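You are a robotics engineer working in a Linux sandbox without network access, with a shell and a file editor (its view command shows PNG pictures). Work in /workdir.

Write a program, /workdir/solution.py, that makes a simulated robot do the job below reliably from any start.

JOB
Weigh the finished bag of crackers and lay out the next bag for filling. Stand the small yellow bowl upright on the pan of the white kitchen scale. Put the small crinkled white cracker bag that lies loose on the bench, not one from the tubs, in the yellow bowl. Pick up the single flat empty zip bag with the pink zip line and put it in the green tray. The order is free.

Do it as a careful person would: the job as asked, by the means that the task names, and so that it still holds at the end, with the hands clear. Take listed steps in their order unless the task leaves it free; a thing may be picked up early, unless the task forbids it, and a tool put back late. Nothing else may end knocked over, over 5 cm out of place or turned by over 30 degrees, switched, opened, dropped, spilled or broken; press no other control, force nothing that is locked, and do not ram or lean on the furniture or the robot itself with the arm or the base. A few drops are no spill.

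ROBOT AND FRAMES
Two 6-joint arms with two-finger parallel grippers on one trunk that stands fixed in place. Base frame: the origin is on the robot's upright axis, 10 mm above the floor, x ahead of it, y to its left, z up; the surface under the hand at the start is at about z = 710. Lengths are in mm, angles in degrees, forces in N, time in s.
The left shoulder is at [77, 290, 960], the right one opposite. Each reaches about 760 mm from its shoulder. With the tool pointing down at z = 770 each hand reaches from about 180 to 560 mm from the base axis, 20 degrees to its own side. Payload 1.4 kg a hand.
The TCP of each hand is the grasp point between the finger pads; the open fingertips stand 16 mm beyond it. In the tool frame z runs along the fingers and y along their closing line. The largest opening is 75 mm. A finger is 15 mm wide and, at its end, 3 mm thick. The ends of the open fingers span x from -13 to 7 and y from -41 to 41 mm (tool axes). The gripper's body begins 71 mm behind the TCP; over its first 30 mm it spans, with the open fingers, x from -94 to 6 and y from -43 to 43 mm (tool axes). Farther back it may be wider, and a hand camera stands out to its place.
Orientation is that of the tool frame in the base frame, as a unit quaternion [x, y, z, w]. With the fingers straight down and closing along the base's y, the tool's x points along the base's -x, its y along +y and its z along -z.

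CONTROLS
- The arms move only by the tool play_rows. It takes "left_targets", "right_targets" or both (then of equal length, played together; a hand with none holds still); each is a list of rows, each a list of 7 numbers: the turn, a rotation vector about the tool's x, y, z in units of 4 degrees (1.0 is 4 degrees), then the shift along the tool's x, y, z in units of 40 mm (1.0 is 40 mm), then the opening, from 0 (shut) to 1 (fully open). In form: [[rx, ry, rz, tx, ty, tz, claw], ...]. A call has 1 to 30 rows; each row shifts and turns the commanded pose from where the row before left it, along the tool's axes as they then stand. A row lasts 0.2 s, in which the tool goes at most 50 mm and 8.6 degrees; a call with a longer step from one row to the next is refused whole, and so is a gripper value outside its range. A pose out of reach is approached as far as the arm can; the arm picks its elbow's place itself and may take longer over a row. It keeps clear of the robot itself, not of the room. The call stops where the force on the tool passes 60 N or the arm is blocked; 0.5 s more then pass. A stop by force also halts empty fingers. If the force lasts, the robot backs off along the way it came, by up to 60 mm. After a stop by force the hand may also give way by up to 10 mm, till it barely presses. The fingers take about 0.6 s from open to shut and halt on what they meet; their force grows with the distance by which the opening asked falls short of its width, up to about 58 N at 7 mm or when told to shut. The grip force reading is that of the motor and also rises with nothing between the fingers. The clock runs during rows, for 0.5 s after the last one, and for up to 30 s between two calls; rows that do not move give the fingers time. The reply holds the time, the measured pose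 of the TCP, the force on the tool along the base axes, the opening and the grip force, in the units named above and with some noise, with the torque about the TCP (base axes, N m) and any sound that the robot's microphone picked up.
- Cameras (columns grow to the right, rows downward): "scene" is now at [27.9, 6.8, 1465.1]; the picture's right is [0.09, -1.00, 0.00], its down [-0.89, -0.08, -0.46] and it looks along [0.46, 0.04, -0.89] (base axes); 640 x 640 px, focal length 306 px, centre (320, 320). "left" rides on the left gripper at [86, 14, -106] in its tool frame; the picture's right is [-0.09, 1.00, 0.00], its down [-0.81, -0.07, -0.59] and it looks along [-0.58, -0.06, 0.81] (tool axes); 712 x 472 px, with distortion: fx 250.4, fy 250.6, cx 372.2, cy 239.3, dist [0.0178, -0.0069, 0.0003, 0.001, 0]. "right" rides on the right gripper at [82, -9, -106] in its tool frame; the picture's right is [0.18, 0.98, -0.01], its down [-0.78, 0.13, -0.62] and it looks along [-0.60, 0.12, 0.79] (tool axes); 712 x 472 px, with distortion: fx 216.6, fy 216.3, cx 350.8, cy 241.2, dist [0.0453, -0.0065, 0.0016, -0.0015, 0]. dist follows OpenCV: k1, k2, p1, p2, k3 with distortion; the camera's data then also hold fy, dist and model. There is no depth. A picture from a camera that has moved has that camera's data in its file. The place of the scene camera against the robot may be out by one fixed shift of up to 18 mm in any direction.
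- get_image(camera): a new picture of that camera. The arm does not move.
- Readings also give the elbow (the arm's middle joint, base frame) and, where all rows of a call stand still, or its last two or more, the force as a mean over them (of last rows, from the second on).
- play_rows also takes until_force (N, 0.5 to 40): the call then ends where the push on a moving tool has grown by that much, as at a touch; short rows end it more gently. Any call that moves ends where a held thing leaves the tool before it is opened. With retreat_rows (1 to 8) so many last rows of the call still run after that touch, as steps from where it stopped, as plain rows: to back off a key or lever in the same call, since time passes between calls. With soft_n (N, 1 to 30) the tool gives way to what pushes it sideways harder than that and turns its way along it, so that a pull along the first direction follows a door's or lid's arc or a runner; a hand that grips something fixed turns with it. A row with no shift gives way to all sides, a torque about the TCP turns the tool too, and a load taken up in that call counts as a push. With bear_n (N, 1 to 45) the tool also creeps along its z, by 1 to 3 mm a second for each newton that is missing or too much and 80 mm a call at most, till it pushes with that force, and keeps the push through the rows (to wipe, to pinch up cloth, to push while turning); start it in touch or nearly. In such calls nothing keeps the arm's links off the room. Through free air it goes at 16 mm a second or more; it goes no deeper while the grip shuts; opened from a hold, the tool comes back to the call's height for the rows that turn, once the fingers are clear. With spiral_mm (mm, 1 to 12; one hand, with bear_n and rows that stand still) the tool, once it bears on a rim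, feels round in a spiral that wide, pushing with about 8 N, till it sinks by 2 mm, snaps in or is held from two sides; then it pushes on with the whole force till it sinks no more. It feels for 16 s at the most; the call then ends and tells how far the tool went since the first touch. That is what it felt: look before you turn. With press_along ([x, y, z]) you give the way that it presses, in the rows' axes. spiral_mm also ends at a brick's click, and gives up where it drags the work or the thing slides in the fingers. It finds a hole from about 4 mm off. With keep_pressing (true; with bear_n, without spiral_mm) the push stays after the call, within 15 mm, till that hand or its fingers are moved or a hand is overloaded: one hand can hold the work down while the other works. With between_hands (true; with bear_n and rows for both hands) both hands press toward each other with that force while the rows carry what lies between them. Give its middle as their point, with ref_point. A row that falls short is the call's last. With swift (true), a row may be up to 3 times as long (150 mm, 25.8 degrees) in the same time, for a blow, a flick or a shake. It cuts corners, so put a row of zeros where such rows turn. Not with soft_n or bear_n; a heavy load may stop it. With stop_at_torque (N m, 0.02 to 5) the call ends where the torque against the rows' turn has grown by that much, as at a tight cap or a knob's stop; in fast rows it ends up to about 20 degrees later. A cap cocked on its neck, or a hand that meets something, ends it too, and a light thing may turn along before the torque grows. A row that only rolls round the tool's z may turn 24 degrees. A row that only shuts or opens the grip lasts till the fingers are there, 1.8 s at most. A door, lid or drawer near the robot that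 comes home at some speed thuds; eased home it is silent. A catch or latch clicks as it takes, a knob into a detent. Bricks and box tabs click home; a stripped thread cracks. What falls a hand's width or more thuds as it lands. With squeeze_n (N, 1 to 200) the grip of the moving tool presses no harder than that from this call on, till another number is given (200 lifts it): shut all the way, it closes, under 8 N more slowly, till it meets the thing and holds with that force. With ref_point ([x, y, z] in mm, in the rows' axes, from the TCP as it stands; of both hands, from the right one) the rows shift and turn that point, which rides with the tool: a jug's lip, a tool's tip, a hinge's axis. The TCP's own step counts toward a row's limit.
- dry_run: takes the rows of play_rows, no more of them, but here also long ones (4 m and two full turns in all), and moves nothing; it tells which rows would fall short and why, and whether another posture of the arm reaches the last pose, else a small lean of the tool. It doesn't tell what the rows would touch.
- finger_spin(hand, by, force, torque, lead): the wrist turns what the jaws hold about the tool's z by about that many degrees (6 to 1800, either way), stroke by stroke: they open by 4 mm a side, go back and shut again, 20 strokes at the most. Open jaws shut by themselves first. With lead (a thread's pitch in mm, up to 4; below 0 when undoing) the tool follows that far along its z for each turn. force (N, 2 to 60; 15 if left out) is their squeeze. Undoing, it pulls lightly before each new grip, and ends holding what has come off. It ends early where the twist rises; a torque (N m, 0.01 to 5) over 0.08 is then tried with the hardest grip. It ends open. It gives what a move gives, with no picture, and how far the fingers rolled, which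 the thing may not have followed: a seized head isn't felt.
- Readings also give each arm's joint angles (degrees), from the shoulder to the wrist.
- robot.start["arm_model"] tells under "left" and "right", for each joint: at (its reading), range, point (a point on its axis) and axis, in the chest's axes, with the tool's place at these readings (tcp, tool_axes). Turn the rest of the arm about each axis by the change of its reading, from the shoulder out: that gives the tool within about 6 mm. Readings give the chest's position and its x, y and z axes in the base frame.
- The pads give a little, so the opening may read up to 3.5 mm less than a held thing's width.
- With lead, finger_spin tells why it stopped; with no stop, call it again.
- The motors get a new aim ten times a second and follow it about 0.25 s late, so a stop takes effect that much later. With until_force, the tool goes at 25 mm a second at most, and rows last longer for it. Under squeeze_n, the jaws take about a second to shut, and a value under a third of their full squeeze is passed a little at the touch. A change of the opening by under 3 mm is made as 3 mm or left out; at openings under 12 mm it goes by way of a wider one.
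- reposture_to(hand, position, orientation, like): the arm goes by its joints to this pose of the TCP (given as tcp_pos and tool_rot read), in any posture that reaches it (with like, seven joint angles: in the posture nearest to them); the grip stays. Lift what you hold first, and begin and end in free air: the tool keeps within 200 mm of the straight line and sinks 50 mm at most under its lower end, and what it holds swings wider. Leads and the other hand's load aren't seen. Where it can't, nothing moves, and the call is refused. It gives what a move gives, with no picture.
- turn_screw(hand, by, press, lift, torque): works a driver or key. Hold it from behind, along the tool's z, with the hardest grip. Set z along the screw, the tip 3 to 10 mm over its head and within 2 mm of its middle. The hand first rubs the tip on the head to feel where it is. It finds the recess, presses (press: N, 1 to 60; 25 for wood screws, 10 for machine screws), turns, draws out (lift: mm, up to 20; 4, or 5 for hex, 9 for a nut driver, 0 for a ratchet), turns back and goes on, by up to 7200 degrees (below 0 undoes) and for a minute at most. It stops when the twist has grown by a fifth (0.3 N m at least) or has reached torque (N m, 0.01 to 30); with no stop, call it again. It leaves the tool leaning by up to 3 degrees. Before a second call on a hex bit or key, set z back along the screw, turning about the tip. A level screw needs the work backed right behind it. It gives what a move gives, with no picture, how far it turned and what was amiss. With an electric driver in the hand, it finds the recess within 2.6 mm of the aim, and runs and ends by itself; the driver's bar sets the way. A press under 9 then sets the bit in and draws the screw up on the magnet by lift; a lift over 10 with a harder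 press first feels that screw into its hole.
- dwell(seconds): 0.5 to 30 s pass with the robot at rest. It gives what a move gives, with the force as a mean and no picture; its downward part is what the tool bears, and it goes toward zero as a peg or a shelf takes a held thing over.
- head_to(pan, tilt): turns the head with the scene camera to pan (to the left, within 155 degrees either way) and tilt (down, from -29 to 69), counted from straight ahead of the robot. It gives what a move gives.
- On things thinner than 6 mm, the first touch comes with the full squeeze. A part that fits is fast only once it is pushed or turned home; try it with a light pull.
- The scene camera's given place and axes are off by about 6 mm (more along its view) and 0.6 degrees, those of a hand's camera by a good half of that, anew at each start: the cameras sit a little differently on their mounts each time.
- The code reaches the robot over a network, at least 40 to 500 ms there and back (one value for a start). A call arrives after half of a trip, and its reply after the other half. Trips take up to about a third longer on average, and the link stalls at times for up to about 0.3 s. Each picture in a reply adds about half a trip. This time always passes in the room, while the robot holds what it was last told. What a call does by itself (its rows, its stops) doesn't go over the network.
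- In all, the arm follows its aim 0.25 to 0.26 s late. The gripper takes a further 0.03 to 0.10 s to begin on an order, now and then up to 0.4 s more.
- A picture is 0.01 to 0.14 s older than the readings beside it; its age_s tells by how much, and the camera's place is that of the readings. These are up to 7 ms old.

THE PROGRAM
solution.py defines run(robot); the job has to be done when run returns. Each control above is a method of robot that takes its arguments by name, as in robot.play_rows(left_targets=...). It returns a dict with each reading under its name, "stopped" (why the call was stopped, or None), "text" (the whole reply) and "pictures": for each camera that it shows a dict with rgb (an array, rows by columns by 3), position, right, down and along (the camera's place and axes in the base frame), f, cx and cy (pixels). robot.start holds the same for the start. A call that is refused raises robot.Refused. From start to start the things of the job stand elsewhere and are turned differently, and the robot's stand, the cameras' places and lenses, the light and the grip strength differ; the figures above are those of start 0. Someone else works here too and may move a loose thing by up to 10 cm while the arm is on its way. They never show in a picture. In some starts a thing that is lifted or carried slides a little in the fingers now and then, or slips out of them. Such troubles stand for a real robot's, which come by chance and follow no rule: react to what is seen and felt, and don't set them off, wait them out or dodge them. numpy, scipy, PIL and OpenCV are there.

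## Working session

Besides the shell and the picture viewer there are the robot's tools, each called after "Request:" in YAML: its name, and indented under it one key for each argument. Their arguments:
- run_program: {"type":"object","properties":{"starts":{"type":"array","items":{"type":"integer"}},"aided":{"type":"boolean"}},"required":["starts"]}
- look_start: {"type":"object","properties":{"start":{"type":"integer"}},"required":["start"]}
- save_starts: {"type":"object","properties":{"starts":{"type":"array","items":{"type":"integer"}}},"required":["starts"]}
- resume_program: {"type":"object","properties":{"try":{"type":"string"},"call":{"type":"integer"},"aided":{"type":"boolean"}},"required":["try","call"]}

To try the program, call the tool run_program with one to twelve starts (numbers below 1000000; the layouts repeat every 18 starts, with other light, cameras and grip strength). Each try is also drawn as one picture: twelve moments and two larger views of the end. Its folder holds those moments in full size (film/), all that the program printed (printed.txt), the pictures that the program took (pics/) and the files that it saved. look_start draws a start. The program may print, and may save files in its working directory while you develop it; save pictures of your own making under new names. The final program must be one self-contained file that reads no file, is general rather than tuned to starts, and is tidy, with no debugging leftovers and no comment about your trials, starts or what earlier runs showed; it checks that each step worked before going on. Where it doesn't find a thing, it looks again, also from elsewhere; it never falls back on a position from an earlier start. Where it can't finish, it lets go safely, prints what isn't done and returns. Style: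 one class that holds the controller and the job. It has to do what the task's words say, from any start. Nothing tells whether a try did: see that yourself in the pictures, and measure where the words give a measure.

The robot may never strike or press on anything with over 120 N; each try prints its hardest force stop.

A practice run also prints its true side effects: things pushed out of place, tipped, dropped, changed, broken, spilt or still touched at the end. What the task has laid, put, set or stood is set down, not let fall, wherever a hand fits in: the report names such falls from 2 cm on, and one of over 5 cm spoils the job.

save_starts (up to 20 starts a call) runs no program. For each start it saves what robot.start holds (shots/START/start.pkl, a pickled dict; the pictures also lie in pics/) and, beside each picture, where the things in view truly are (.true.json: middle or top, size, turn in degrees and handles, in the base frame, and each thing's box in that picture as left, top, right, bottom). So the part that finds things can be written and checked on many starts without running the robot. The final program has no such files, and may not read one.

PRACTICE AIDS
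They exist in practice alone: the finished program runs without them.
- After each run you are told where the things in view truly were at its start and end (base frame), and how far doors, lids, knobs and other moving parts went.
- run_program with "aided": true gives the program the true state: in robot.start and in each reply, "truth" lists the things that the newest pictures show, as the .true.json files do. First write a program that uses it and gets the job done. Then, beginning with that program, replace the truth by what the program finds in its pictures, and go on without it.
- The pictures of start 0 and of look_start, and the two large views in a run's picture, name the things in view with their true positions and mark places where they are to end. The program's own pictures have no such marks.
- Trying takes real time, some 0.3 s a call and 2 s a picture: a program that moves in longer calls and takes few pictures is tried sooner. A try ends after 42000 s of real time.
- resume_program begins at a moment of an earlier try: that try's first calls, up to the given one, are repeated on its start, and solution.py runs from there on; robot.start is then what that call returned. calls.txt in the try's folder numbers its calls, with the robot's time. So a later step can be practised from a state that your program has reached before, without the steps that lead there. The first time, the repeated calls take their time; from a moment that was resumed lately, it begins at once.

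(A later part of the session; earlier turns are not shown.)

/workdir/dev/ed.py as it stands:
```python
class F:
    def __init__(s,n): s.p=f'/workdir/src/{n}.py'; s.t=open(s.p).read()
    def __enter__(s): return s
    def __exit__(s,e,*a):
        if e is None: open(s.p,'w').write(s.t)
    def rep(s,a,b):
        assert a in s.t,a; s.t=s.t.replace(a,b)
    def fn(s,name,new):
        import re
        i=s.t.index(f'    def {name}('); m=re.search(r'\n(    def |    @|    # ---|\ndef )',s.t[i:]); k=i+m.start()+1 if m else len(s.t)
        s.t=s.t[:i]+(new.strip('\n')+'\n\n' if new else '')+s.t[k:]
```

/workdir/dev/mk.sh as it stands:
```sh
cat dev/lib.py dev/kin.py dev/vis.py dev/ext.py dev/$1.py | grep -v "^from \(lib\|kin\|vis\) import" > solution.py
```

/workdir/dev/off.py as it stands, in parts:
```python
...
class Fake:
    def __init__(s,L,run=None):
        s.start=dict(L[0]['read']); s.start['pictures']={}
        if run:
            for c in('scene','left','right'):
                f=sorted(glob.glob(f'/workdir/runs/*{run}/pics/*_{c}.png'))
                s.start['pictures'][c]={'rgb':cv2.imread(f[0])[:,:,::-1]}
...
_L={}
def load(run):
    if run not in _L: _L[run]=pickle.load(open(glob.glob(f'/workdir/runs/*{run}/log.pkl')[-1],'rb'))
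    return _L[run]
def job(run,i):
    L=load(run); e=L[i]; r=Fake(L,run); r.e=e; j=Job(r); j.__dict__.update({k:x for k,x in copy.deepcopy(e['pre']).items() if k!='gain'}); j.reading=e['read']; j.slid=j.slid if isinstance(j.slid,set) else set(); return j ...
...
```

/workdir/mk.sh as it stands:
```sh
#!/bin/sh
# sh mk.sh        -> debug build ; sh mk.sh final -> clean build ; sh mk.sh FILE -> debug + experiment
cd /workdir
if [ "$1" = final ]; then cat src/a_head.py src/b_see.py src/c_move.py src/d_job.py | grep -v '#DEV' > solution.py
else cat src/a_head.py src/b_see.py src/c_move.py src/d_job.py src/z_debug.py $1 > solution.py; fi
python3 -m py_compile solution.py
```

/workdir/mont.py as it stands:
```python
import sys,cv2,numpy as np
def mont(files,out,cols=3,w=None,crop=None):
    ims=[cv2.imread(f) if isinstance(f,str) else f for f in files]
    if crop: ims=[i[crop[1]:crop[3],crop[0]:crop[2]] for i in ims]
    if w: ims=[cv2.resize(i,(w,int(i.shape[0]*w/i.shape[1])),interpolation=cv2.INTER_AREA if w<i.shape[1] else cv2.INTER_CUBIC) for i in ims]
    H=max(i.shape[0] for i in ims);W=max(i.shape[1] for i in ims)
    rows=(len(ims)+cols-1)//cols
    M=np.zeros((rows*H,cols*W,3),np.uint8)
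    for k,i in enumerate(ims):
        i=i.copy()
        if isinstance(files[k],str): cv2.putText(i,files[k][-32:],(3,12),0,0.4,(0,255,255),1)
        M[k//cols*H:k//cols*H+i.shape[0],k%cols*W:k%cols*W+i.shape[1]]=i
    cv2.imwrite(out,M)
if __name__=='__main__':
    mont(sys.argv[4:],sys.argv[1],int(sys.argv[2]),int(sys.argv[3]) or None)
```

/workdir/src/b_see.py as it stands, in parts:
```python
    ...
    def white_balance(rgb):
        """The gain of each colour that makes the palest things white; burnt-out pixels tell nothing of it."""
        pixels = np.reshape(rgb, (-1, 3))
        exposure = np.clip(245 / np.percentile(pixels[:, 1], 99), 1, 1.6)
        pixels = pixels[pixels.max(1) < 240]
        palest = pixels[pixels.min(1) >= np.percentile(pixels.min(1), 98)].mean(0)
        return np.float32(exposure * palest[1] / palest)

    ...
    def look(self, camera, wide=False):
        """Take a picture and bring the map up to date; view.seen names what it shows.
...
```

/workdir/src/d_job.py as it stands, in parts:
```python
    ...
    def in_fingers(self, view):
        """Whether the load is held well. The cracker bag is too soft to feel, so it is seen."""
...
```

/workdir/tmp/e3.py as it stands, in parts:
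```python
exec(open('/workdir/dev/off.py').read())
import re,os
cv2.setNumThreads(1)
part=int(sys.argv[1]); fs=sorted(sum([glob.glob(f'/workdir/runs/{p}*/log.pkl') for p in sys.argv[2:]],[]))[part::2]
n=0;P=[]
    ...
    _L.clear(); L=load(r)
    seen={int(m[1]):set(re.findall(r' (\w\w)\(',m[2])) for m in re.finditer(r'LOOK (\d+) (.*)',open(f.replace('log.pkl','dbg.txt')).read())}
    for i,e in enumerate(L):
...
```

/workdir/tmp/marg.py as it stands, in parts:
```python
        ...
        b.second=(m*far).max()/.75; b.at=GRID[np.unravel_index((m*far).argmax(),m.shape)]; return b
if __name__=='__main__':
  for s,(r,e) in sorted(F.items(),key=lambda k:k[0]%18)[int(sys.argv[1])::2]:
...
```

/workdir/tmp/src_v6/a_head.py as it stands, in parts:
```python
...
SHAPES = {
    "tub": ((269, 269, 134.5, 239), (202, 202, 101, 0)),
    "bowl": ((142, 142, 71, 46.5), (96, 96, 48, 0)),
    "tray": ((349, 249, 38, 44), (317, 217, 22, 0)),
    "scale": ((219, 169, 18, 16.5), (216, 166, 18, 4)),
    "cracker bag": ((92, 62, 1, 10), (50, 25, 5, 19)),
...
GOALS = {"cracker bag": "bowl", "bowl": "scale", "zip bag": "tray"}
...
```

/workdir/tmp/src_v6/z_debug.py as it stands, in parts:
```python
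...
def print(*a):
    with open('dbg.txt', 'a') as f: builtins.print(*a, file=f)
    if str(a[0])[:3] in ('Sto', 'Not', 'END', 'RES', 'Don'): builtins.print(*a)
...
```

```bash
cd /workdir && cat > tmp/e4.py <<'E'
exec(open('/workdir/dev/off.py').read())
import re,os
cv2.setNumThreads(1); np.set_printoptions(precision=2)
def warp(rgb,w):
    x=np.float32(rgb)*w['g']
    if w['b']>.3: x=cv2.GaussianBlur(x,(0,0),w['b'])
    return np.uint8((x+np.random.default_rng(0).normal(0,w['n'],x.shape)).clip(0,255))
def ways(r,seed):
    rng=np.random.default_rng(int(r.split('start')[1])+seed); W={}
    for c in('scene','left','right'):
        t=rng.uniform(-.25,.25); W[c]=dict(g=np.exp(np.array([t,rng.uniform(-.1,.1),-t])+rng.uniform(-.4,.25)),b=rng.uniform(0,.8),n=rng.uniform(0,4))
    return W
def wjob(r,i,W):
    j,e=job(r,i); c=e['cam']
    j.gain={k:j.white_balance(warp(p['rgb'],W[k])) for k,p in j.robot.start['pictures'].items()}
    j.robot.e=e={**e,'pic':{**e['pic'],'rgb':warp(e['pic']['rgb'],W[c])}}
    return j,e
if __name__=='__main__' and len(sys.argv)>2:
  part=int(sys.argv[1]); seed=int(sys.argv[2]); n=0
  for f in sorted(sum([glob.glob(f'/workdir/runs/{p}*/log.pkl') for p in sys.argv[3:]],[]))[part::2]:
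    r=f.split('/')[-2]; _L.clear(); L=load(r); W=ways(r,seed)
    seen={int(m[1]):set(re.findall(r' (\w\w)\(',m[2])) for m in re.finditer(r'LOOK (\d+) (.*)',open(f.replace('log.pkl','dbg.txt')).read())}
    for i,e in enumerate(L):
        c=e['cam']; ld=e['pre']['load']
        if c=='scene' and not e['wide'] or ld and ld.name=='zip bag': continue
        j,e=wjob(r,i,W); v=j.look(c,e['wide']); S={x[:2] for x in v.seen}; n+=1; post=L[min(i+1,len(L)-1)]['pre']['state']
        need=list(SHAPES) if e['wide'] else [GOALS[ld.name]] if ld else [j.tried[-1].name]
        need=[k for k in need if k[:2] in seen[i]]
        d={k:(j.state-post)[j.slot[k][:2]]-(j.state-post)[j.slot[c][:2]] for k in need}
        bad=[(k,'LOST' if k[:2] not in S else d[k].round()) for k in need if k[:2] not in S and (not ld or L[i+1]['wide']) or np.linalg.norm(d[k])>(25 if e['wide'] else 10 if ld else 5)]
        if ld and not j.in_fingers(v): bad.append('NOT HELD')
        if bad: print(r,i,c,ld and ld.name,W[c]['g'],'%.1f %.1f'%(W[c]['b'],W[c]['n']),bad,flush=True)
  print('done',n)
E
for k in $(seq 30); do pgrep -f tmp/e3.py >/dev/null || break; sleep 10; done; tail -n 6 tmp/r0.txt tmp/r1.txt; (for p in 0 1; do OMP_NUM_THREADS=1 nohup python3 tmp/e4.py $p 0 053 054 > tmp/s$p.txt 2>&1 & done); sleep 200; cat tmp/s0.txt tmp/s1.txt
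```

```text
==> tmp/r0.txt <==
start7016 17 left - [ 0.6 -1.2 -1.   0.1  1.5  0.1] + -
start7016 26 right - [-0.9 -0.1  0.6 -0.4 -1.   1.5] + -
start7020 28 right - [-0.9  0.2  0.5  0.5 -1.3  0.4] + -
start7022 8 left - [-0.8 -0.3  0.1  1.  -0.4  1. ] + -
start7024 9 right - [ 1.  -3.3 -2.3 -1.1  0.6 -0.5] + -
done 386

==> tmp/r1.txt <==
start7021 23 right bo [-0.4 -1.8  1.1  0.3 -0.7  0.8] + tr -
start7021 24 left bo [ 0.  -2.4  0.5 -0.7  1.1  0.4] + tr -
start7021 25 right bo [-4.4 -6.6  1.7 -1.  -1.6  0.8] + tr -
start7023 11 left - [ 1.3  1.9 -1.8  1.7  0.9 -0. ] + -
start7023 22 left - [ 0.3 -5.  -0.3 -0.4  1.5 -0.2] + -
done 432
053_start7014 20 right None [0.85 0.89 1.01] 0.6 3.8 [('zip bag', array([ 42., -73.]))]
053_start7017 23 right None [0.6  0.72 0.94] 0.7 3.2 [('zip bag', array([ 21., -81.]))]
053_start7019 20 right None [0.88 0.91 0.87] 0.8 2.4 [('zip bag', array([ 73., -39.]))]
```

```bash
cd /workdir && for k in $(seq 57); do pgrep -f tmp/e4.py >/dev/null || break; sleep 10; done; cat tmp/s0.txt tmp/s1.txt
```

```text
053_start7014 20 right None [0.85 0.89 1.01] 0.6 3.8 [('zip bag', array([ 42., -73.]))]
053_start7022 20 right None [1.03 0.86 0.63] 0.2 0.2 [('zip bag', array([ 43., -74.]))]
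053_start7024 21 right None [1.33 1.22 0.98] 0.1 0.0 [('zip bag', array([ 73., -40.]))]
054_start7021 0 scene None [1.51 1.09 0.95] 0.2 0.8 [('cracker bag', 'LOST')]
054_start7021 27 scene None [1.51 1.09 0.95] 0.2 0.8 [('tray', 'LOST')]
054_start7027 20 right None [1.35 1.24 1.03] 0.7 2.1 [('zip bag', array([ 23., -80.]))]
054_start7031 20 right None [1.38 1.22 0.92] 0.3 1.4 [('zip bag', array([ 61., -58.]))]
054_start7035 22 right None [0.93 0.99 0.89] 0.4 0.2 [('zip bag', array([ 22., -82.]))]
done 219
053_start7017 23 right None [0.6  0.72 0.94] 0.7 3.2 [('zip bag', array([ 21., -81.]))]
053_start7019 20 right None [0.88 0.91 0.87] 0.8 2.4 [('zip bag', array([ 73., -39.]))]
053_start7023 25 right None [0.98 0.88 0.93] 0.7 2.5 [('zip bag', array([ 42., -71.]))]
053_start7025 20 right None [1.04 1.   1.07] 0.3 2.9 [('zip bag', array([ 61., -60.]))]
054_start7028 20 right None [0.8  0.88 0.99] 0.2 3.4 [('zip bag', array([ 59., -59.]))]
054_start7032 20 right None [1.3  1.34 1.21] 0.4 1.5 [('zip bag', array([ 43., -73.]))]
054_start7032 26 right None [1.3  1.34 1.21] 0.4 1.5 [('zip bag', array([2., 5.]))]
054_start7032 27 right None [1.3  1.34 1.21] 0.4 1.5 [('zip bag', array([10., -1.]))]
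done 226
```

```bash
cd /workdir && sh mk.sh final && cat > tmp/static.py <<'E'
import ast,re,builtins,symtable
src=open('solution.py').read(); T=ast.parse(src)
print('lines',src.count('\n'),'long',[i+1 for i,l in enumerate(src.split('\n')) if len(l)>120])
print('classes',[n.name for n in T.body if isinstance(n,ast.ClassDef)],'funcs',[n.name for n in T.body if isinstance(n,ast.FunctionDef)])
C=[n for n in T.body if isinstance(n,ast.ClassDef)][0]; M={f.name:f for f in C.body if isinstance(f,ast.FunctionDef)}
attrs=[n for n in ast.walk(T) if isinstance(n,ast.Attribute)]
used={n.attr for n in attrs if isinstance(n.ctx,ast.Load)}
print('unused methods',[m for m in M if m not in used and m!='__init__'])
print('unused attrs',{n.attr for n in attrs if isinstance(n.ctx,ast.Store)}-used)
st={n.attr for n in attrs if isinstance(n.ctx,ast.Store)}
print('undefined self',{n.attr for n in attrs if isinstance(n.value,ast.Name) and n.value.id=='self'}-st-set(M))
loads={n.id for n in ast.walk(T) if isinstance(n,ast.Name) and isinstance(n.ctx,ast.Load)}
top=symtable.symtable(src,'s','exec'); G={s.get_name() for s in top.get_symbols() if s.is_assigned() or s.is_imported()}
print('unused globals',G-loads-{'run'})
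def walk(t):
    for s in t.get_symbols():
        if s.is_global() and s.get_name() not in G and not hasattr(builtins,s.get_name()): print('undefined',t.get_name(),s.get_name())
    for c in t.get_children(): walk(c)
walk(top)
for m,f in M.items():
    l={n.id for n in ast.walk(f) if isinstance(n,ast.Name) and isinstance(n.ctx,ast.Load)}
    s={n.id for n in ast.walk(f) if isinstance(n,ast.Name) and isinstance(n.ctx,ast.Store)}|{a.arg for a in f.args.args}
    if s-l-{'_','self'}: print('unused local',m,s-l-{'_','self'})
for n in ast.walk(T):
    if isinstance(n,ast.Call) and isinstance(n.func,ast.Attribute) and isinstance(n.func.value,ast.Name) and n.func.value.id=='self' and n.func.attr in M:
        f=M[n.func.attr]; a=[x.arg for x in f.args.args if x.arg!='self']
        if any(isinstance(x,ast.Starred) for x in n.args) or f.args.vararg: continue
        kw=[k.arg for k in n.keywords if k.arg]
        if len(n.args)>len(a) or (not f.args.kwarg and set(kw)-set(a)) or set(a[len(n.args):len(a)-len(f.args.defaults)])-set(kw): print('bad call',n.lineno,n.func.attr)
print(re.findall(r'.*(?:truth|open\(|pickle|DEV|debug|trial|imwrite).*',src))
E
python3 tmp/static.py; sed -n 1,95p solution.py
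```

```text
lines 1215 long []
classes ['Job'] funcs ['run']
unused methods []
unused attrs set()
undefined self set()
unused globals set()
['        for width, trials in zip((1.2, 0.6, 0.3), np.random.default_rng(0).normal(size=(3, 400, 6))):', '            best = max([best, *(best + width * spread * trials)], key=match)']
"""Weigh the finished bag of crackers and lay out the next zip bag.

The cameras keep a small map: the bench height, the pose and size of each thing, and the
error with which each camera's place is read. Every move is planned in that map, and the
job is a loop that looks at what is still undone and does the next step.
"""
from itertools import product
from types import SimpleNamespace

import cv2
import numpy as np
from scipy.ndimage import map_coordinates
from scipy.spatial.transform import Rotation

SIDES = {"left": 1, "right": -1}
UP = np.array([0.0, 0.0, 1.0])
PLATE = np.array([(42, 0, 895), (113, 405, 8)])  # middle and half size of the trunk's shoulder plate
BOTH_REACH = np.array([400.0, 0.0])  # the middle of the room that both hands reach
FULL_GAP = 75.0
FINGERTIP = 16.0
# A finger's outline as its camera sees it: tool z, the x of its back, its thickness.
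FINGER = np.array([(-50, -50, 20.3), (-36, -41, 14.6), (-18, -29.5, 6.5), (2, -16, 2.6), (12, -9, 0.7)])

# A thing is the solid between two level rounded rectangles (length along its x, length
# along its y, corner radius, height). The first is the outline by which it is found.
SHAPES = {
    "tub": ((269, 269, 134.5, 239), (202, 202, 101, 0)),
    "bowl": ((142, 142, 71, 46.5), (96, 96, 48, 0)),
    "tray": ((349, 249, 38, 44), (317, 217, 22, 0)),
    "scale": ((219, 169, 18, 16.5), (216, 166, 18, 4)),
    "cracker bag": ((92, 62, 1, 10), (50, 25, 5, 19)),
    "zip bag": ((92, 62, 1, 1), (90, 60, 1, 0)),
}
BAGS = ("cracker bag", "zip bag")
GOALS = {"cracker bag": "bowl", "bowl": "scale", "zip bag": "tray"}
FLOORS = {"bowl": 9.0, "scale": 18.0, "tray": 4.0}
PAN_OFFSET = 18.0

# The opening with which a thing is approached, and the one at which it is let go.
TAKE_GAP = {"cracker bag": 75.0, "bowl": 32.0, "zip bag": 30.0}
DROP_GAP = {"cracker bag": 64.0, "bowl": 32.0, "zip bag": 50.0}
WIDE_PINCH = 42.0  # surer than the first pinch of the zip bag, but it leaves a larger crease
# The room that the hand must keep from a thing, and the room that it would like.
ROOM = {"trunk": (3, 25), "bench": (18, 40), "tub": (12, 45), "tray": (4, 22), "scale": (2, 8),
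        "bowl": (-15, 10), "cracker bag": (-20, 3)}

# The part of the bench that is searched, as a grid seen from above.
CELL = 3.0
GRID = np.stack(np.mgrid[120:930:CELL, -660:560:CELL], axis=-1)
LOOKOUTS = (("right", 390, -150, 10), ("left", 370, 230, -10), ("right", 420, -320, -10))  # x, y, yaw
MOST_TRIES = 8
HOVER, CLOSE, SLIDE = 85.0, 28.0, 85.0
CARRY = {"cracker bag": 52.0, "bowl": 24.0, "zip bag": 84.0}
CRACKER_GAP = 44.0
LEAST_HOLD = 0.4  # shut fingers read less than this when they are empty
MOST_PUSH = 18.0  # the joints' friction alone reads less than this, upward
MOST_ERROR = np.array([20, 24, 15, 11, 11, 11])  # of a hand's read place and turn
LEAST_SCORE = 0.27
LEAST_RIM = 0.42  # stray edges round an arm can match this much of the tray's rim
BLOOM = 0.35  # pixels by which a bright thing's edge spreads


class Job:
    def __init__(self, robot):
        self.robot = robot
        self.reading = robot.start
        self.gap = {hand: FULL_GAP for hand in SIDES}
        self.mount = {hand: np.zeros(3) for hand in SIDES}
        self.gain = {camera: self.white_balance(shot["rgb"]) for camera, shot in robot.start["pictures"].items()}
        self.take_gap = dict(TAKE_GAP)
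        self.toward_display = np.zeros(3)
        self.load = None
        self.slid = set()
        self.tried = []
        self.known = set()
        self.handled = set()
        self.first_place = {}
        self.last_view = {}
        self.rough = {**dict.fromkeys(SHAPES, 0.3), "tub": 10.0, "tray": 3.0, "cracker bag": 0.7}
        self.slot = {"bench": np.arange(1)}
        for name in ("scene", *SIDES, *SHAPES):
            used = sum(map(len, self.slot.values()))
            self.slot[name] = used + np.arange(8 if name in SHAPES else 6)
        self.state = np.zeros(sum(map(len, self.slot.values())))
        self.cov = np.eye(len(self.state))
        self.assume("bench", [715], [15])
        self.assume("scene", np.zeros(6), [10, 10, 10, 0.6, 0.6, 0.6])
        for name in SHAPES:
            size = self.slot[name][6:]
            self.cov[np.ix_(size, size)] = 1.5 ** 2 + 0.5 ** 2 * np.eye(2)

    # ---------------------------------------------------------------- geometry

    @staticmethod
    def turn(x=0.0, y=0.0, z=0.0):
```

```bash
cd /workdir && cat > tmp/p5.py <<'E'
import sys; sys.path.insert(0,'dev')
from ed import F
with F('b_see') as f:
    f.rep('for width, trials in','for width, samples in'); f.rep('spread * trials','spread * samples')
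with F('a_head') as f:
    f.rep('FLOORS = {"bowl": 9.0, "scale": 18.0, "tray": 4.0}\n','FLOORS = {"bowl": 9.0, "scale": 18.0, "tray": 4.0}  # the height at which a load rests\n')
    f.rep('PAN_OFFSET = 18.0\n','PAN_OFFSET = 18.0  # from the middle of the scale, away from its display\n')
    f.rep('''MOST_TRIES = 8
HOVER, CLOSE, SLIDE = 85.0, 28.0, 85.0
CARRY = {"cracker bag": 52.0, "bowl": 24.0, "zip bag": 84.0}
CRACKER_GAP = 44.0
''','''
MOST_TRIES = 8
''')
    f.rep('''larger crease
''','''larger crease
CRACKER_GAP = 44.0  # holds the cracker bag without crushing it
HOVER, CLOSE = 85.0, 28.0  # how far short of its grip a hand stops to look
SLIDE = 85.0  # how far a bag is drawn into the open
CARRY = {"cracker bag": 52.0, "bowl": 24.0, "zip bag": 84.0}  # how high over its resting place a load travels
''')
    f.rep('LEAST_SCORE = 0.27\n','LEAST_SCORE = 0.27  # of a match that counts as a sighting\n')
E
python3 tmp/p5.py && sh mk.sh final && python3 tmp/static.py && cp -r src tmp/src_v7 && md5sum solution.py
```

```text
lines 1217 long []
classes ['Job'] funcs ['run']
unused methods []
unused attrs set()
undefined self set()
unused globals set()
[]
d01d9d6ef99f5c23b98d4222bd08c756  solution.py
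```

Request:
run_program:
  starts: [81000,81001,81002,81003,81004,81005,81006,81007,81008,81009,81010,81011]

```text
start 81000: the program ran to its end; ended at 216 s after 120 calls; force stops 0; side effects: none; picture: runs/055_start81000/film.png
truly, at the start (base frame, mm): small yellow bowl middle [313.0, 155.0, 734.0], turned 42.0 degrees; kitchen scale pan top [439.0, 282.0, 728.0], turned 49.0 degrees; fresh cracker bag middle [383.0, -12.0, 720.0], turned -104.0 degrees; weighing bowl top [313.0, 155.0, 714.0], turned 42.0 degrees; empty zip bag middle [473.0, -99.0, 711.0], its own corners [[437.0, -142.0, 711.0], [499.0, -150.0, 711.0], [509.0, -58.0, 711.0], [448.0, -51.0, 711.0]], 100% lying open; green tray top [599.0, -285.0, 714.0], turned 136.0 degrees; mixed cracker bag middle [560.0, 160.0, 876.0], turned -121.0 degrees; mixed cracker bag middle [550.0, 84.0, 863.0], turned -85.0 degrees; mixed cracker bag middle [585.0, 101.0, 908.0], turned 110.0 degrees; mixed cracker bag middle [559.0, 142.0, 811.0], turned -128.0 degrees; mixed cracker bag middle [606.0, 125.0, 898.0], turned -135.0 degrees; kitchen scale middle [452.0, 270.0, 719.0], turned 49.0 degrees; mixed cracker bag middle [606.0, 166.0, 850.0], turned -123.0 degrees; mixed cracker bag middle [557.0, 71.0, 813.0], turned -68.0 degrees; mixed cracker bag middle [620.0, 194.0, 899.0], turned -154.0 degrees; mixed cracker bag middle [610.0, 195.0, 841.0], turned -167.0 degrees
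truly, at the end (base frame, mm): small yellow bowl middle [437.0, 280.0, 752.0], turned 74.0 degrees; kitchen scale pan top [439.0, 282.0, 728.0], turned 49.0 degrees; fresh cracker bag middle [436.0, 280.0, 746.0]; weighing bowl top [437.0, 280.0, 732.0], turned 74.0 degrees; empty zip bag middle [562.0, -254.0, 718.0], its own corners [[518.0, -277.0, 719.0], [573.0, -305.0, 726.0], [600.0, -223.0, 714.0], [540.0, -215.0, 715.0]], 90% lying open; green tray top [599.0, -285.0, 714.0], turned 136.0 degrees; kitchen scale middle [452.0, 270.0, 719.0], turned 49.0 degrees; mixed cracker bag middle [560.0, 160.0, 876.0], turned -121.0 degrees; kitchen scale tare button middle [553.0, 255.0, 729.0], slid to -0.0 (shut 0.0, open 2.0)
truly, parts that move: kitchen scale tare button slides from 0 (shut) to 2 (open) mm: -0 at the start, -0 to -0 on the way, -0 at the end

start 81001: the program ran to its end; ended at 307 s after 178 calls; force stops 0; side effects: none; picture: runs/055_start81001/film.png
truly, at the start (base frame, mm): small yellow bowl middle [333.0, 134.0, 745.0], turned -81.0 degrees; kitchen scale pan top [484.0, 245.0, 739.0], turned 38.0 degrees; fresh cracker bag middle [426.0, -34.0, 731.0], turned 12.0 degrees; weighing bowl top [333.0, 134.0, 725.0], turned -81.0 degrees; empty zip bag middle [471.0, -140.0, 722.0], its own corners [[431.0, -180.0, 722.0], [491.0, -193.0, 722.0], [510.0, -103.0, 722.0], [450.0, -90.0, 722.0]], 100% lying open; green tray top [583.0, -327.0, 725.0], turned -49.0 degrees; mixed cracker bag middle [576.0, 110.0, 887.0], turned -125.0 degrees; mixed cracker bag middle [561.0, 35.0, 874.0], turned -89.0 degrees; mixed cracker bag middle [597.0, 50.0, 919.0], turned 106.0 degrees; mixed cracker bag middle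 [595.0, -21.0, 902.0], turned 12.0 degrees; mixed cracker bag middle [620.0, 72.0, 910.0], turned -139.0 degrees; mixed cracker bag middle [604.0, -40.0, 862.0], turned 149.0 degrees; mixed cracker bag middle [574.0, 93.0, 822.0], turned -132.0 degrees; kitchen scale middle [495.0, 231.0, 730.0], turned 38.0 degrees; mixed cracker bag middle [622.0, 113.0, 861.0], turned -127.0 degrees; mixed cracker bag middle [639.0, 140.0, 910.0], turned -158.0 degrees
truly, at the end (base frame, mm): small yellow bowl middle [484.0, 247.0, 763.0], turned -44.0 degrees; kitchen scale pan top [484.0, 245.0, 739.0], turned 38.0 degrees; fresh cracker bag middle [482.0, 248.0, 758.0]; weighing bowl top [484.0, 247.0, 743.0], turned -44.0 degrees; empty zip bag middle [616.0, -304.0, 729.0], its own corners [[573.0, -319.0, 732.0], [620.0, -350.0, 727.0], [660.0, -280.0, 728.0], [602.0, -260.0, 728.0]], 81% lying open; green tray top [583.0, -327.0, 725.0], turned -49.0 degrees; kitchen scale middle [495.0, 231.0, 730.0], turned 38.0 degrees; hanging edge of the table cloth middle [435.0, -287.0, 664.0], its own corners [[289.0, -125.0, 502.0], [588.0, -462.0, 676.0], [589.0, -462.0, 702.0], [280.0, -113.0, 702.0]], 37% lying open; green tray middle [583.0, -327.0, 744.0], turned -49.0 degrees
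truly, parts that move: kitchen scale tare button slides from 0 (shut) to 2 (open) mm: -0 at the start, -0 to -0 on the way, -0 at the end

start 81002: the program ran to its end; ended at 291 s after 140 calls; force stops 0; side effects: none; picture: runs/055_start81002/film.png
truly, at the start (base frame, mm): small yellow bowl middle [310.0, 29.0, 744.0], turned 163.0 degrees; kitchen scale pan top [525.0, 189.0, 738.0], turned 38.0 degrees; fresh cracker bag middle [472.0, -84.0, 730.0], turned -138.0 degrees; weighing bowl top [310.0, 29.0, 724.0], turned 163.0 degrees; empty zip bag middle [506.0, -187.0, 720.0], its own corners [[466.0, -228.0, 721.0], [527.0, -239.0, 720.0], [545.0, -149.0, 720.0], [484.0, -137.0, 720.0]], 100% lying open; green tray top [621.0, -372.0, 724.0], turned -48.0 degrees; mixed cracker bag middle [593.0, -10.0, 873.0], turned -88.0 degrees; mixed cracker bag middle [607.0, 65.0, 885.0], turned -124.0 degrees; mixed cracker bag middle [628.0, -65.0, 900.0], turned 13.0 degrees; mixed cracker bag middle [629.0, 5.0, 917.0], turned 107.0 degrees; mixed cracker bag middle [637.0, -84.0, 860.0], turned 150.0 degrees; mixed cracker bag middle [605.0, 47.0, 820.0], turned -131.0 degrees; mixed cracker bag middle [652.0, 28.0, 908.0], turned -138.0 degrees; kitchen scale middle [536.0, 175.0, 729.0], turned 38.0 degrees; hanging edge of the table cloth middle [472.0, -335.0, 662.0], its own corners [[323.0, -175.0, 500.0], [628.0, -507.0, 674.0], [629.0, -507.0, 700.0], [315.0, -163.0, 700.0]], 37% lying open; mixed cracker bag middle [671.0, -24.0, 906.0], turned -44.0 degrees
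truly, at the end (base frame, mm): small yellow bowl middle [525.0, 194.0, 762.0], turned -161.0 degrees; kitchen scale pan top [525.0, 189.0, 738.0], turned 38.0 degrees; fresh cracker bag middle [527.0, 187.0, 756.0]; weighing bowl top [525.0, 194.0, 742.0], turned -161.0 degrees; empty zip bag middle [588.0, -337.0, 726.0], its own corners [[546.0, -364.0, 725.0], [603.0, -384.0, 724.0], [631.0, -312.0, 724.0], [573.0, -289.0, 724.0]], 93% lying open; green tray top [621.0, -372.0, 724.0], turned -48.0 degrees; hanging edge of the table cloth middle [472.0, -335.0, 662.0], its own corners [[323.0, -175.0, 500.0], [628.0, -507.0, 674.0], [629.0, -507.0, 700.0], [315.0, -163.0, 700.0]], 37% lying open
truly, parts that move: kitchen scale tare button slides from 0 (shut) to 2 (open) mm: -0 at the start, -0 to -0 on the way, -0 at the end

start 81003: the program ran to its end; ended at 418 s after 263 calls; force stops 0; side effects: none; picture: runs/055_start81003/film.png
truly, at the start (base frame, mm): small yellow bowl middle [220.0, 85.0, 752.0], turned -30.0 degrees; kitchen scale pan top [496.0, 254.0, 746.0], turned 47.0 degrees; fresh cracker bag middle [424.0, -23.0, 738.0], turned 15.0 degrees; weighing bowl top [220.0, 85.0, 732.0], turned -30.0 degrees; empty zip bag middle [488.0, -121.0, 729.0], its own corners [[451.0, -164.0, 729.0], [512.0, -172.0, 728.0], [525.0, -81.0, 729.0], [464.0, -73.0, 729.0]], 100% lying open; mixed cracker bag middle [567.0, 60.0, 881.0], turned -85.0 degrees; hanging edge of the table cloth middle [459.0, -269.0, 671.0], its own corners [[304.0, -115.0, 509.0], [622.0, -435.0, 683.0], [623.0, -435.0, 708.0], [296.0, -103.0, 708.0]], 37% lying open; mixed cracker bag middle [579.0, 136.0, 894.0], turned -122.0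 degrees; mixed cracker bag middle [603.0, 77.0, 926.0], turned 109.0 degrees; mixed cracker bag middle [605.0, 6.0, 908.0], turned 15.0 degrees; mixed cracker bag middle [614.0, -12.0, 869.0], turned 153.0 degrees; mixed cracker bag middle [577.0, 118.0, 829.0], turned -129.0 degrees; mixed cracker bag middle [625.0, 101.0, 916.0], turned -136.0 degrees; mixed cracker bag middle [646.0, 50.0, 915.0], turned -42.0 degrees; mixed cracker bag middle [593.0, 17.0, 777.0], turned -48.0 degrees; mixed cracker bag middle [640.0, 169.0, 917.0], turned -155.0 degrees
truly, at the end (base frame, mm): small yellow bowl middle [493.0, 251.0, 770.0], turned 22.0 degrees; kitchen scale pan top [496.0, 254.0, 746.0], turned 47.0 degrees; fresh cracker bag middle [495.0, 253.0, 764.0]; weighing bowl top [493.0, 251.0, 750.0], turned 22.0 degrees; empty zip bag middle [572.0, -259.0, 736.0], its own corners [[530.0, -280.0, 734.0], [579.0, -305.0, 733.0], [616.0, -243.0, 735.0], [564.0, -211.0, 738.0]], 82% lying open; green tray top [609.0, -290.0, 732.0], turned 130.0 degrees; kitchen scale middle [510.0, 241.0, 737.0], turned 47.0 degrees; hanging edge of the table cloth middle [459.0, -269.0, 671.0], its own corners [[304.0, -115.0, 509.0], [622.0, -435.0, 683.0], [623.0, -435.0, 708.0], [296.0, -103.0, 708.0]], 37% lying open; mixed cracker bag middle [579.0, 136.0, 894.0], turned -122.0 degrees
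truly, parts that move: kitchen scale tare button slides from 0 (shut) to 2 (open) mm: -0 at the start, -0 to -0 on the way, -0 at the end
Stopped a step: there is no clear way to the bowl
Stopped a step: the left hand has no clear way

start 81004: the program ran to its end; ended at 288 s after 137 calls; force stops 0; side effects: none; picture: runs/055_start81004/film.png
truly, at the start (base frame, mm): small yellow bowl middle [320.0, 150.0, 751.0], turned 133.0 degrees; kitchen scale pan top [542.0, 313.0, 745.0], turned 33.0 degrees; fresh cracker bag middle [439.0, 14.0, 737.0], turned -25.0 degrees; weighing bowl top [320.0, 150.0, 731.0], turned 133.0 degrees; empty zip bag middle [560.0, -63.0, 728.0], its own corners [[527.0, -109.0, 728.0], [588.0, -112.0, 727.0], [593.0, -20.0, 727.0], [531.0, -17.0, 727.0]], 100% lying open; green tray top [700.0, -219.0, 731.0], turned 146.0 degrees; mixed cracker bag middle [628.0, 200.0, 892.0], turned -117.0 degrees; kitchen scale middle [552.0, 298.0, 736.0], turned 33.0 degrees; mixed cracker bag middle [623.0, 124.0, 880.0], turned -80.0 degrees; mixed cracker bag middle [628.0, 183.0, 828.0], turned -124.0 degrees; mixed cracker bag middle [657.0, 144.0, 925.0], turned 114.0 degrees; mixed cracker bag middle [677.0, 169.0, 915.0], turned -131.0 degrees; mixed cracker bag middle [632.0, 111.0, 830.0], turned -64.0 degrees; mixed cracker bag middle [673.0, 209.0, 867.0], turned -119.0 degrees; mixed cracker bag middle [686.0, 239.0, 915.0], turned -150.0 degrees; mixed cracker bag middle [675.0, 239.0, 858.0], turned -163.0 degrees
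truly, at the end (base frame, mm): small yellow bowl middle [543.0, 314.0, 769.0], turned 173.0 degrees; kitchen scale pan top [542.0, 313.0, 745.0], turned 33.0 degrees; fresh cracker bag middle [542.0, 310.0, 763.0]; weighing bowl top [543.0, 314.0, 749.0], turned 173.0 degrees; empty zip bag middle [627.0, -160.0, 734.0], its own corners [[587.0, -186.0, 733.0], [642.0, -204.0, 732.0], [668.0, -136.0, 731.0], [611.0, -115.0, 738.0]], 83% lying open; green tray top [700.0, -219.0, 731.0], turned 145.0 degrees; kitchen scale middle [552.0, 298.0, 736.0], turned 33.0 degrees
truly, parts that move: kitchen scale tare button slides from 0 (shut) to 2 (open) mm: -0 at the start, -0 to -0 on the way, -0 at the end

start 81005: the program ran to its end; ended at 246 s after 138 calls; force stops 0; side effects: none; picture: runs/055_start81005/film.png
truly, at the start (base frame, mm): small yellow bowl middle [348.0, 199.0, 751.0], turned -146.0 degrees; kitchen scale pan top [537.0, 271.0, 745.0], turned 45.0 degrees; fresh cracker bag middle [406.0, -12.0, 737.0], turned -91.0 degrees; weighing bowl top [348.0, 199.0, 731.0], turned -146.0 degrees; empty zip bag middle [508.0, -96.0, 728.0], its own corners [[468.0, -135.0, 728.0], [528.0, -149.0, 728.0], [548.0, -59.0, 728.0], [488.0, -46.0, 728.0]], 100% lying open; green tray top [619.0, -284.0, 731.0], turned -49.0 degrees; mixed cracker bag middle [617.0, 153.0, 893.0], turned -125.0 degrees; kitchen scale middle [550.0, 258.0, 736.0], turned 45.0 degrees; mixed cracker bag middle [600.0, 79.0, 880.0], turned -89.0 degrees; mixed cracker bag middle [614.0, 136.0, 828.0], turned -132.0 degrees; mixed cracker bag middle [637.0, 93.0, 925.0], turned 105.0 degrees; hanging edge of the table cloth middle [471.0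, -243.0, 670.0], its own corners [[326.0, -78.0, 508.0], [622.0, -419.0, 682.0], [623.0, -419.0, 708.0], [318.0, -66.0, 708.0]], 37% lying open; mixed cracker bag middle [660.0, 115.0, 916.0], turned -139.0 degrees; mixed cracker bag middle [607.0, 65.0, 830.0], turned -73.0 degrees; mixed cracker bag middle [680.0, 183.0, 916.0], turned -159.0 degrees; mixed cracker bag middle [669.0, 184.0, 859.0], turned -172.0 degrees
truly, at the end (base frame, mm): small yellow bowl middle [540.0, 275.0, 769.0], turned -120.0 degrees; kitchen scale pan top [537.0, 271.0, 745.0], turned 45.0 degrees; fresh cracker bag middle [539.0, 274.0, 763.0]; weighing bowl top [540.0, 275.0, 749.0], turned -120.0 degrees; empty zip bag middle [589.0, -242.0, 734.0], its own corners [[560.0, -281.0, 741.0], [617.0, -280.0, 743.0], [621.0, -207.0, 732.0], [559.0, -206.0, 732.0]], 86% lying open; green tray top [619.0, -284.0, 731.0], turned -49.0 degrees; kitchen scale middle [550.0, 258.0, 736.0], turned 45.0 degrees
truly, parts that move: kitchen scale tare button slides from 0 (shut) to 2 (open) mm: -0 at the start, -0 to -0 on the way, -0 at the end

start 81006: the program ran to its end; ended at 270 s after 145 calls; force stops 0; side effects: none; picture: runs/055_start81006/film.png
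truly, at the start (base frame, mm): small yellow bowl middle [278.0, 51.0, 737.0], turned -119.0 degrees; kitchen scale pan top [460.0, 280.0, 731.0], turned 38.0 degrees; fresh cracker bag middle [375.0, -69.0, 723.0], turned 18.0 degrees; weighing bowl top [278.0, 51.0, 717.0], turned -119.0 degrees; empty zip bag middle [497.0, -134.0, 713.0], its own corners [[462.0, -179.0, 714.0], [524.0, -184.0, 714.0], [531.0, -92.0, 713.0], [469.0, -88.0, 713.0]], 100% lying open; mixed cracker bag middle [607.0, -1.0, 893.0], turned 18.0 degrees; mixed cracker bag middle [617.0, -19.0, 853.0], turned 156.0 degrees; hanging edge of the table cloth middle [475.0, -283.0, 655.0], its own corners [[313.0, -137.0, 493.0], [647.0, -441.0, 667.0], [648.0, -440.0, 693.0], [303.0, -126.0, 693.0]], 37% lying open; mixed cracker bag middle [566.0, 51.0, 866.0], turned -82.0 degrees; mixed cracker bag middle [574.0, 127.0, 878.0], turned -119.0 degrees; mixed cracker bag middle [601.0, 70.0, 910.0], turned 112.0 degrees; mixed cracker bag middle [573.0, 110.0, 813.0], turned -126.0 degrees; mixed cracker bag middle [622.0, 95.0, 901.0], turned -133.0 degrees; mixed cracker bag middle [594.0, 9.0, 761.0], turned -45.0 degrees; mixed cracker bag middle [645.0, 45.0, 899.0], turned -39.0 degrees; mixed cracker bag middle [686.0, -28.0, 897.0], turned 18.0 degrees
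truly, at the end (base frame, mm): small yellow bowl middle [462.0, 281.0, 755.0], turned -76.0 degrees; kitchen scale pan top [460.0, 280.0, 731.0], turned 38.0 degrees; fresh cracker bag middle [457.0, 283.0, 748.0]; weighing bowl top [462.0, 281.0, 735.0], turned -76.0 degrees; empty zip bag middle [594.0, -269.0, 721.0], its own corners [[561.0, -301.0, 729.0], [611.0, -308.0, 730.0], [631.0, -244.0, 717.0], [574.0, -227.0, 723.0]], 77% lying open; green tray top [679.0, -330.0, 717.0], turned 148.0 degrees; kitchen scale middle [471.0, 265.0, 722.0], turned 38.0 degrees; hanging edge of the table cloth middle [475.0, -283.0, 655.0], its own corners [[313.0, -137.0, 493.0], [647.0, -441.0, 667.0], [648.0, -440.0, 693.0], [303.0, -126.0, 693.0]], 37% lying open
truly, parts that move: kitchen scale tare button slides from 0 (shut) to 2 (open) mm: -0 at the start, -0 to -0 on the way, -0 at the end
Stopped a step: the cracker bag is not held

start 81007: the program ran to its end; ended at 236 s after 140 calls; force stops 0; side effects: none; picture: runs/055_start81007/film.png
truly, at the start (base frame, mm): small yellow bowl middle [379.0, 104.0, 742.0], turned -88.0 degrees; kitchen scale pan top [551.0, 192.0, 736.0], turned 28.0 degrees; fresh cracker bag middle [500.0, -50.0, 728.0], turned 65.0 degrees; weighing bowl top [379.0, 104.0, 722.0], turned -88.0 degrees; empty zip bag middle [531.0, -181.0, 719.0], its own corners [[489.0, -220.0, 719.0], [549.0, -235.0, 719.0], [572.0, -146.0, 719.0], [512.0, -131.0, 719.0]], 100% lying open; green tray top [635.0, -374.0, 722.0], turned -51.0 degrees; mixed cracker bag middle [629.0, -10.0, 871.0], turned -91.0 degrees; mixed cracker bag middle [661.0, -68.0, 899.0], turned 9.0 degrees; hanging edge of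 the table cloth middle [488.0, -327.0, 661.0], its own corners [[349.0, -158.0, 499.0], [633.0, -509.0, 673.0], [634.0, -508.0, 699.0], [342.0, -145.0, 699.0]], 37% lying open; mixed cracker bag middle [635.0, -24.0, 821.0], turned -75.0 degrees; mixed cracker bag middle [668.0, -87.0, 859.0], turned 147.0 degrees; mixed cracker bag middle [666.0, 3.0, 916.0], turned 103.0 degrees; mixed cracker bag middle [647.0, 64.0, 884.0], turned -127.0 degrees; mixed cracker bag middle [650.0, -56.0, 767.0], turned -54.0 degrees; mixed cracker bag middle [644.0, 46.0, 819.0], turned -134.0 degrees; mixed cracker bag middle [706.0, -29.0, 905.0], turned -48.0 degrees
truly, at the end (base frame, mm): small yellow bowl middle [553.0, 193.0, 760.0], turned -68.0 degrees; kitchen scale pan top [551.0, 192.0, 736.0], turned 28.0 degrees; fresh cracker bag middle [549.0, 187.0, 755.0]; weighing bowl top [553.0, 193.0, 740.0], turned -68.0 degrees; empty zip bag middle [635.0, -375.0, 726.0], its own corners [[594.0, -406.0, 723.0], [654.0, -422.0, 723.0], [676.0, -351.0, 724.0], [620.0, -329.0, 730.0]], 90% lying open; green tray top [635.0, -374.0, 722.0], turned -51.0 degrees; hanging edge of the table cloth middle [488.0, -327.0, 661.0], its own corners [[349.0, -158.0, 499.0], [633.0, -509.0, 673.0], [634.0, -508.0, 699.0], [342.0, -145.0, 699.0]], 37% lying open
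truly, parts that move: kitchen scale tare button slides from 0 (shut) to 2 (open) mm: -0 at the start, -0 to -0 on the way, -0 at the end

start 81008: the program ran to its end; ended at 252 s after 138 calls; force stops 0; side effects: none; picture: runs/055_start81008/film.png
truly, at the start (base frame, mm): small yellow bowl middle [308.0, 131.0, 743.0], turned 148.0 degrees; kitchen scale pan top [549.0, 262.0, 737.0], turned 48.0 degrees; fresh cracker bag middle [388.0, -46.0, 729.0], turned 118.0 degrees; weighing bowl top [308.0, 131.0, 723.0], turned 148.0 degrees; empty zip bag middle [528.0, -129.0, 720.0], its own corners [[487.0, -168.0, 720.0], [546.0, -182.0, 720.0], [568.0, -93.0, 719.0], [508.0, -79.0, 719.0]], 100% lying open; green tray top [635.0, -319.0, 723.0], turned -50.0 degrees; mixed cracker bag middle [623.0, 44.0, 872.0], turned -90.0 degrees; mixed cracker bag middle [641.0, 118.0, 885.0], turned -127.0 degrees; mixed cracker bag middle [638.0, 101.0, 820.0], turned -133.0 degrees; mixed cracker bag middle [660.0, 57.0, 917.0], turned 104.0 degrees; kitchen scale middle [562.0, 250.0, 728.0], turned 48.0 degrees; mixed cracker bag middle [656.0, -13.0, 899.0], turned 10.0 degrees; mixed cracker bag middle [684.0, 79.0, 907.0], turned -141.0 degrees; mixed cracker bag middle [642.0, 59.0, 753.0], turned 10.0 degrees; mixed cracker bag middle [689.0, 45.0, 867.0], turned -162.0 degrees; mixed cracker bag middle [664.0, -33.0, 859.0], turned 148.0 degrees
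truly, at the end (base frame, mm): small yellow bowl middle [550.0, 261.0, 761.0], turned -166.0 degrees; kitchen scale pan top [549.0, 262.0, 737.0], turned 48.0 degrees; fresh cracker bag middle [550.0, 256.0, 755.0]; weighing bowl top [550.0, 261.0, 741.0], turned -166.0 degrees; empty zip bag middle [601.0, -276.0, 726.0], its own corners [[570.0, -315.0, 724.0], [629.0, -313.0, 727.0], [638.0, -250.0, 724.0], [578.0, -233.0, 724.0]], 87% lying open; green tray top [635.0, -319.0, 723.0], turned -50.0 degrees; kitchen scale middle [562.0, 250.0, 728.0], turned 48.0 degrees
truly, parts that move: kitchen scale tare button slides from 0 (shut) to 2 (open) mm: -0 at the start, -0 to -0 on the way, -0 at the end

start 81009: the program ran to its end; ended at 233 s after 121 calls; force stops 0; side effects: none; picture: runs/055_start81009/film.png
truly, at the start (base frame, mm): small yellow bowl middle [311.0, 49.0, 741.0], turned 39.0 degrees; kitchen scale pan top [541.0, 233.0, 735.0], turned 34.0 degrees; fresh cracker bag middle [414.0, -70.0, 727.0], turned 169.0 degrees; weighing bowl top [311.0, 49.0, 721.0], turned 39.0 degrees; empty zip bag middle [522.0, -141.0, 718.0], its own corners [[482.0, -182.0, 718.0], [543.0, -194.0, 718.0], [561.0, -103.0, 718.0], [500.0, -91.0, 718.0]], 100% lying open; green tray top [661.0, -330.0, 721.0], turned -36.0 degrees; mixed cracker bag middle [612.0, 35.0, 870.0], turned -89.0 degrees; mixed cracker bag middle [628.0, 110.0, 883.0], turned -125.0 degrees; hanging edge of the table cloth middle [483.0, -286.0, 660.0], its own corners [[338.0, -123.0, 498.0], [636.0, -462.0, 672.0], [636.0, -462.0, 697.0], [330.0, -110.0, 697.0]], 37% lying open; mixed cracker bag middle [646.0, -21.0, 897.0], turned 12.0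 degrees; mixed cracker bag middle [648.0, 50.0, 915.0], turned 105.0 degrees; mixed cracker bag middle [626.0, 93.0, 818.0], turned -132.0 degrees; mixed cracker bag middle [654.0, -40.0, 858.0], turned 149.0 degrees; kitchen scale middle [551.0, 219.0, 726.0], turned 34.0 degrees; mixed cracker bag middle [672.0, 72.0, 905.0], turned -139.0 degrees; mixed cracker bag middle [630.0, 52.0, 751.0], turned 12.0 degrees
truly, at the end (base frame, mm): small yellow bowl middle [539.0, 241.0, 759.0], turned 81.0 degrees; kitchen scale pan top [541.0, 233.0, 735.0], turned 34.0 degrees; fresh cracker bag middle [540.0, 239.0, 752.0]; weighing bowl top [539.0, 241.0, 739.0], turned 81.0 degrees; empty zip bag middle [622.0, -294.0, 723.0], its own corners [[606.0, -342.0, 723.0], [665.0, -324.0, 722.0], [634.0, -246.0, 722.0], [582.0, -274.0, 722.0]], 91% lying open; green tray top [661.0, -330.0, 721.0], turned -36.0 degrees; hanging edge of the table cloth middle [483.0, -286.0, 660.0], its own corners [[338.0, -123.0, 498.0], [636.0, -462.0, 672.0], [636.0, -462.0, 697.0], [330.0, -110.0, 697.0]], 37% lying open
truly, parts that move: kitchen scale tare button slides from 0 (shut) to 2 (open) mm: -0 at the start, -0 to -0 on the way, -0 at the end

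start 81010: the program ran to its end; ended at 215 s after 122 calls; force stops 0; side effects: none; picture: runs/055_start81010/film.png
truly, at the start (base frame, mm): small yellow bowl middle [295.0, 88.0, 747.0], turned -117.0 degrees; kitchen scale pan top [491.0, 217.0, 741.0], turned 28.0 degrees; fresh cracker bag middle [356.0, -87.0, 733.0], turned 53.0 degrees; weighing bowl top [295.0, 88.0, 727.0], turned -117.0 degrees; empty zip bag middle [475.0, -150.0, 723.0], its own corners [[436.0, -191.0, 724.0], [497.0, -203.0, 724.0], [514.0, -112.0, 723.0], [453.0, -101.0, 723.0]], 100% lying open; green tray top [620.0, -367.0, 727.0], turned 142.0 degrees; mixed cracker bag middle [564.0, 27.0, 876.0], turned -88.0 degrees; mixed cracker bag middle [579.0, 102.0, 888.0], turned -125.0 degrees; mixed cracker bag middle [600.0, 42.0, 920.0], turned 106.0 degrees; mixed cracker bag middle [576.0, 84.0, 823.0], turned -131.0 degrees; mixed cracker bag middle [598.0, -29.0, 903.0], turned 12.0 degrees; mixed cracker bag middle [623.0, 64.0, 911.0], turned -139.0 degrees; kitchen scale middle [499.0, 201.0, 732.0], turned 28.0 degrees; mixed cracker bag middle [607.0, -48.0, 863.0], turned 150.0 degrees; mixed cracker bag middle [641.0, 12.0, 909.0], turned -45.0 degrees; mixed cracker bag middle [641.0, 132.0, 911.0], turned -158.0 degrees
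truly, at the end (base frame, mm): small yellow bowl middle [492.0, 217.0, 765.0], turned -78.0 degrees; kitchen scale pan top [491.0, 217.0, 741.0], turned 28.0 degrees; fresh cracker bag middle [489.0, 218.0, 760.0]; weighing bowl top [492.0, 217.0, 745.0], turned -78.0 degrees; empty zip bag middle [577.0, -334.0, 731.0], its own corners [[547.0, -365.0, 741.0], [601.0, -374.0, 739.0], [608.0, -299.0, 727.0], [549.0, -301.0, 736.0]], 78% lying open; green tray top [620.0, -367.0, 727.0], turned 142.0 degrees; hanging edge of the table cloth middle [438.0, -296.0, 665.0], its own corners [[292.0, -134.0, 503.0], [593.0, -471.0, 677.0], [593.0, -470.0, 703.0], [283.0, -122.0, 703.0]], 37% lying open; kitchen scale middle [499.0, 201.0, 732.0], turned 28.0 degrees; green tray middle [620.0, -367.0, 745.0], turned 142.0 degrees
truly, parts that move: kitchen scale tare button slides from 0 (shut) to 2 (open) mm: -0 at the start, -0 to -0 on the way, -0 at the end

start 81011: the program ran to its end; ended at 219 s after 136 calls; force stops 0; side effects: none; picture: runs/055_start81011/film.png
truly, at the start (base frame, mm): small yellow bowl middle [313.0, 162.0, 742.0], turned 155.0 degrees; kitchen scale pan top [472.0, 290.0, 737.0], turned 56.0 degrees; fresh cracker bag middle [432.0, -1.0, 728.0], turned 55.0 degrees; weighing bowl top [313.0, 162.0, 723.0], turned 155.0 degrees; empty zip bag middle [521.0, -95.0, 719.0], its own corners [[486.0, -140.0, 719.0], [548.0, -145.0, 719.0], [556.0, -54.0, 719.0], [494.0, -49.0, 719.0]], 100% lying open; green tray top [655.0, -267.0, 723.0], turned -42.0 degrees; mixed cracker bag middle [595.0, 166.0, 884.0], turned -118.0 degrees; mixed cracker bag middle [589.0, 90.0, 871.0], turned -82.0 degrees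; kitchen scale middle [487.0, 280.0, 728.0], turned 56.0 degrees; mixed cracker bag middle [595.0, 148.0, 819.0], turned -125.0 degrees; mixed cracker bag middle [623.0, 109.0, 916.0], turned 113.0 degrees; mixed cracker bag middle [643.0, 134.0, 907.0], turned -132.0 degrees; mixed cracker bag middle [640.0, 174.0, 858.0], turned -120.0 degrees; mixed cracker bag middle [653.0, 203.0, 907.0], turned -151.0 degrees; mixed cracker bag middle [643.0, 204.0, 850.0], turned -164.0 degrees; mixed cracker bag middle [597.0, 77.0, 821.0], turned -65.0 degrees
truly, at the end (base frame, mm): small yellow bowl middle [474.0, 288.0, 760.0], turned -155.0 degrees; kitchen scale pan top [472.0, 290.0, 737.0], turned 56.0 degrees; fresh cracker bag middle [470.0, 288.0, 756.0]; weighing bowl top [474.0, 288.0, 741.0], turned -155.0 degrees; empty zip bag middle [582.0, -206.0, 726.0], its own corners [[553.0, -244.0, 723.0], [611.0, -243.0, 727.0], [613.0, -170.0, 723.0], [553.0, -169.0, 732.0]], 84% lying open; green tray top [655.0, -267.0, 723.0], turned -42.0 degrees; kitchen scale middle [487.0, 280.0, 728.0], turned 56.0 degrees; kitchen scale tare button middle [589.0, 278.0, 738.0], slid to -0.0 (shut 0.0, open 2.0)
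truly, parts that move: kitchen scale tare button slides from 0 (shut) to 2 (open) mm: -0 at the start, -0 to -0 on the way, -0 at the end
```

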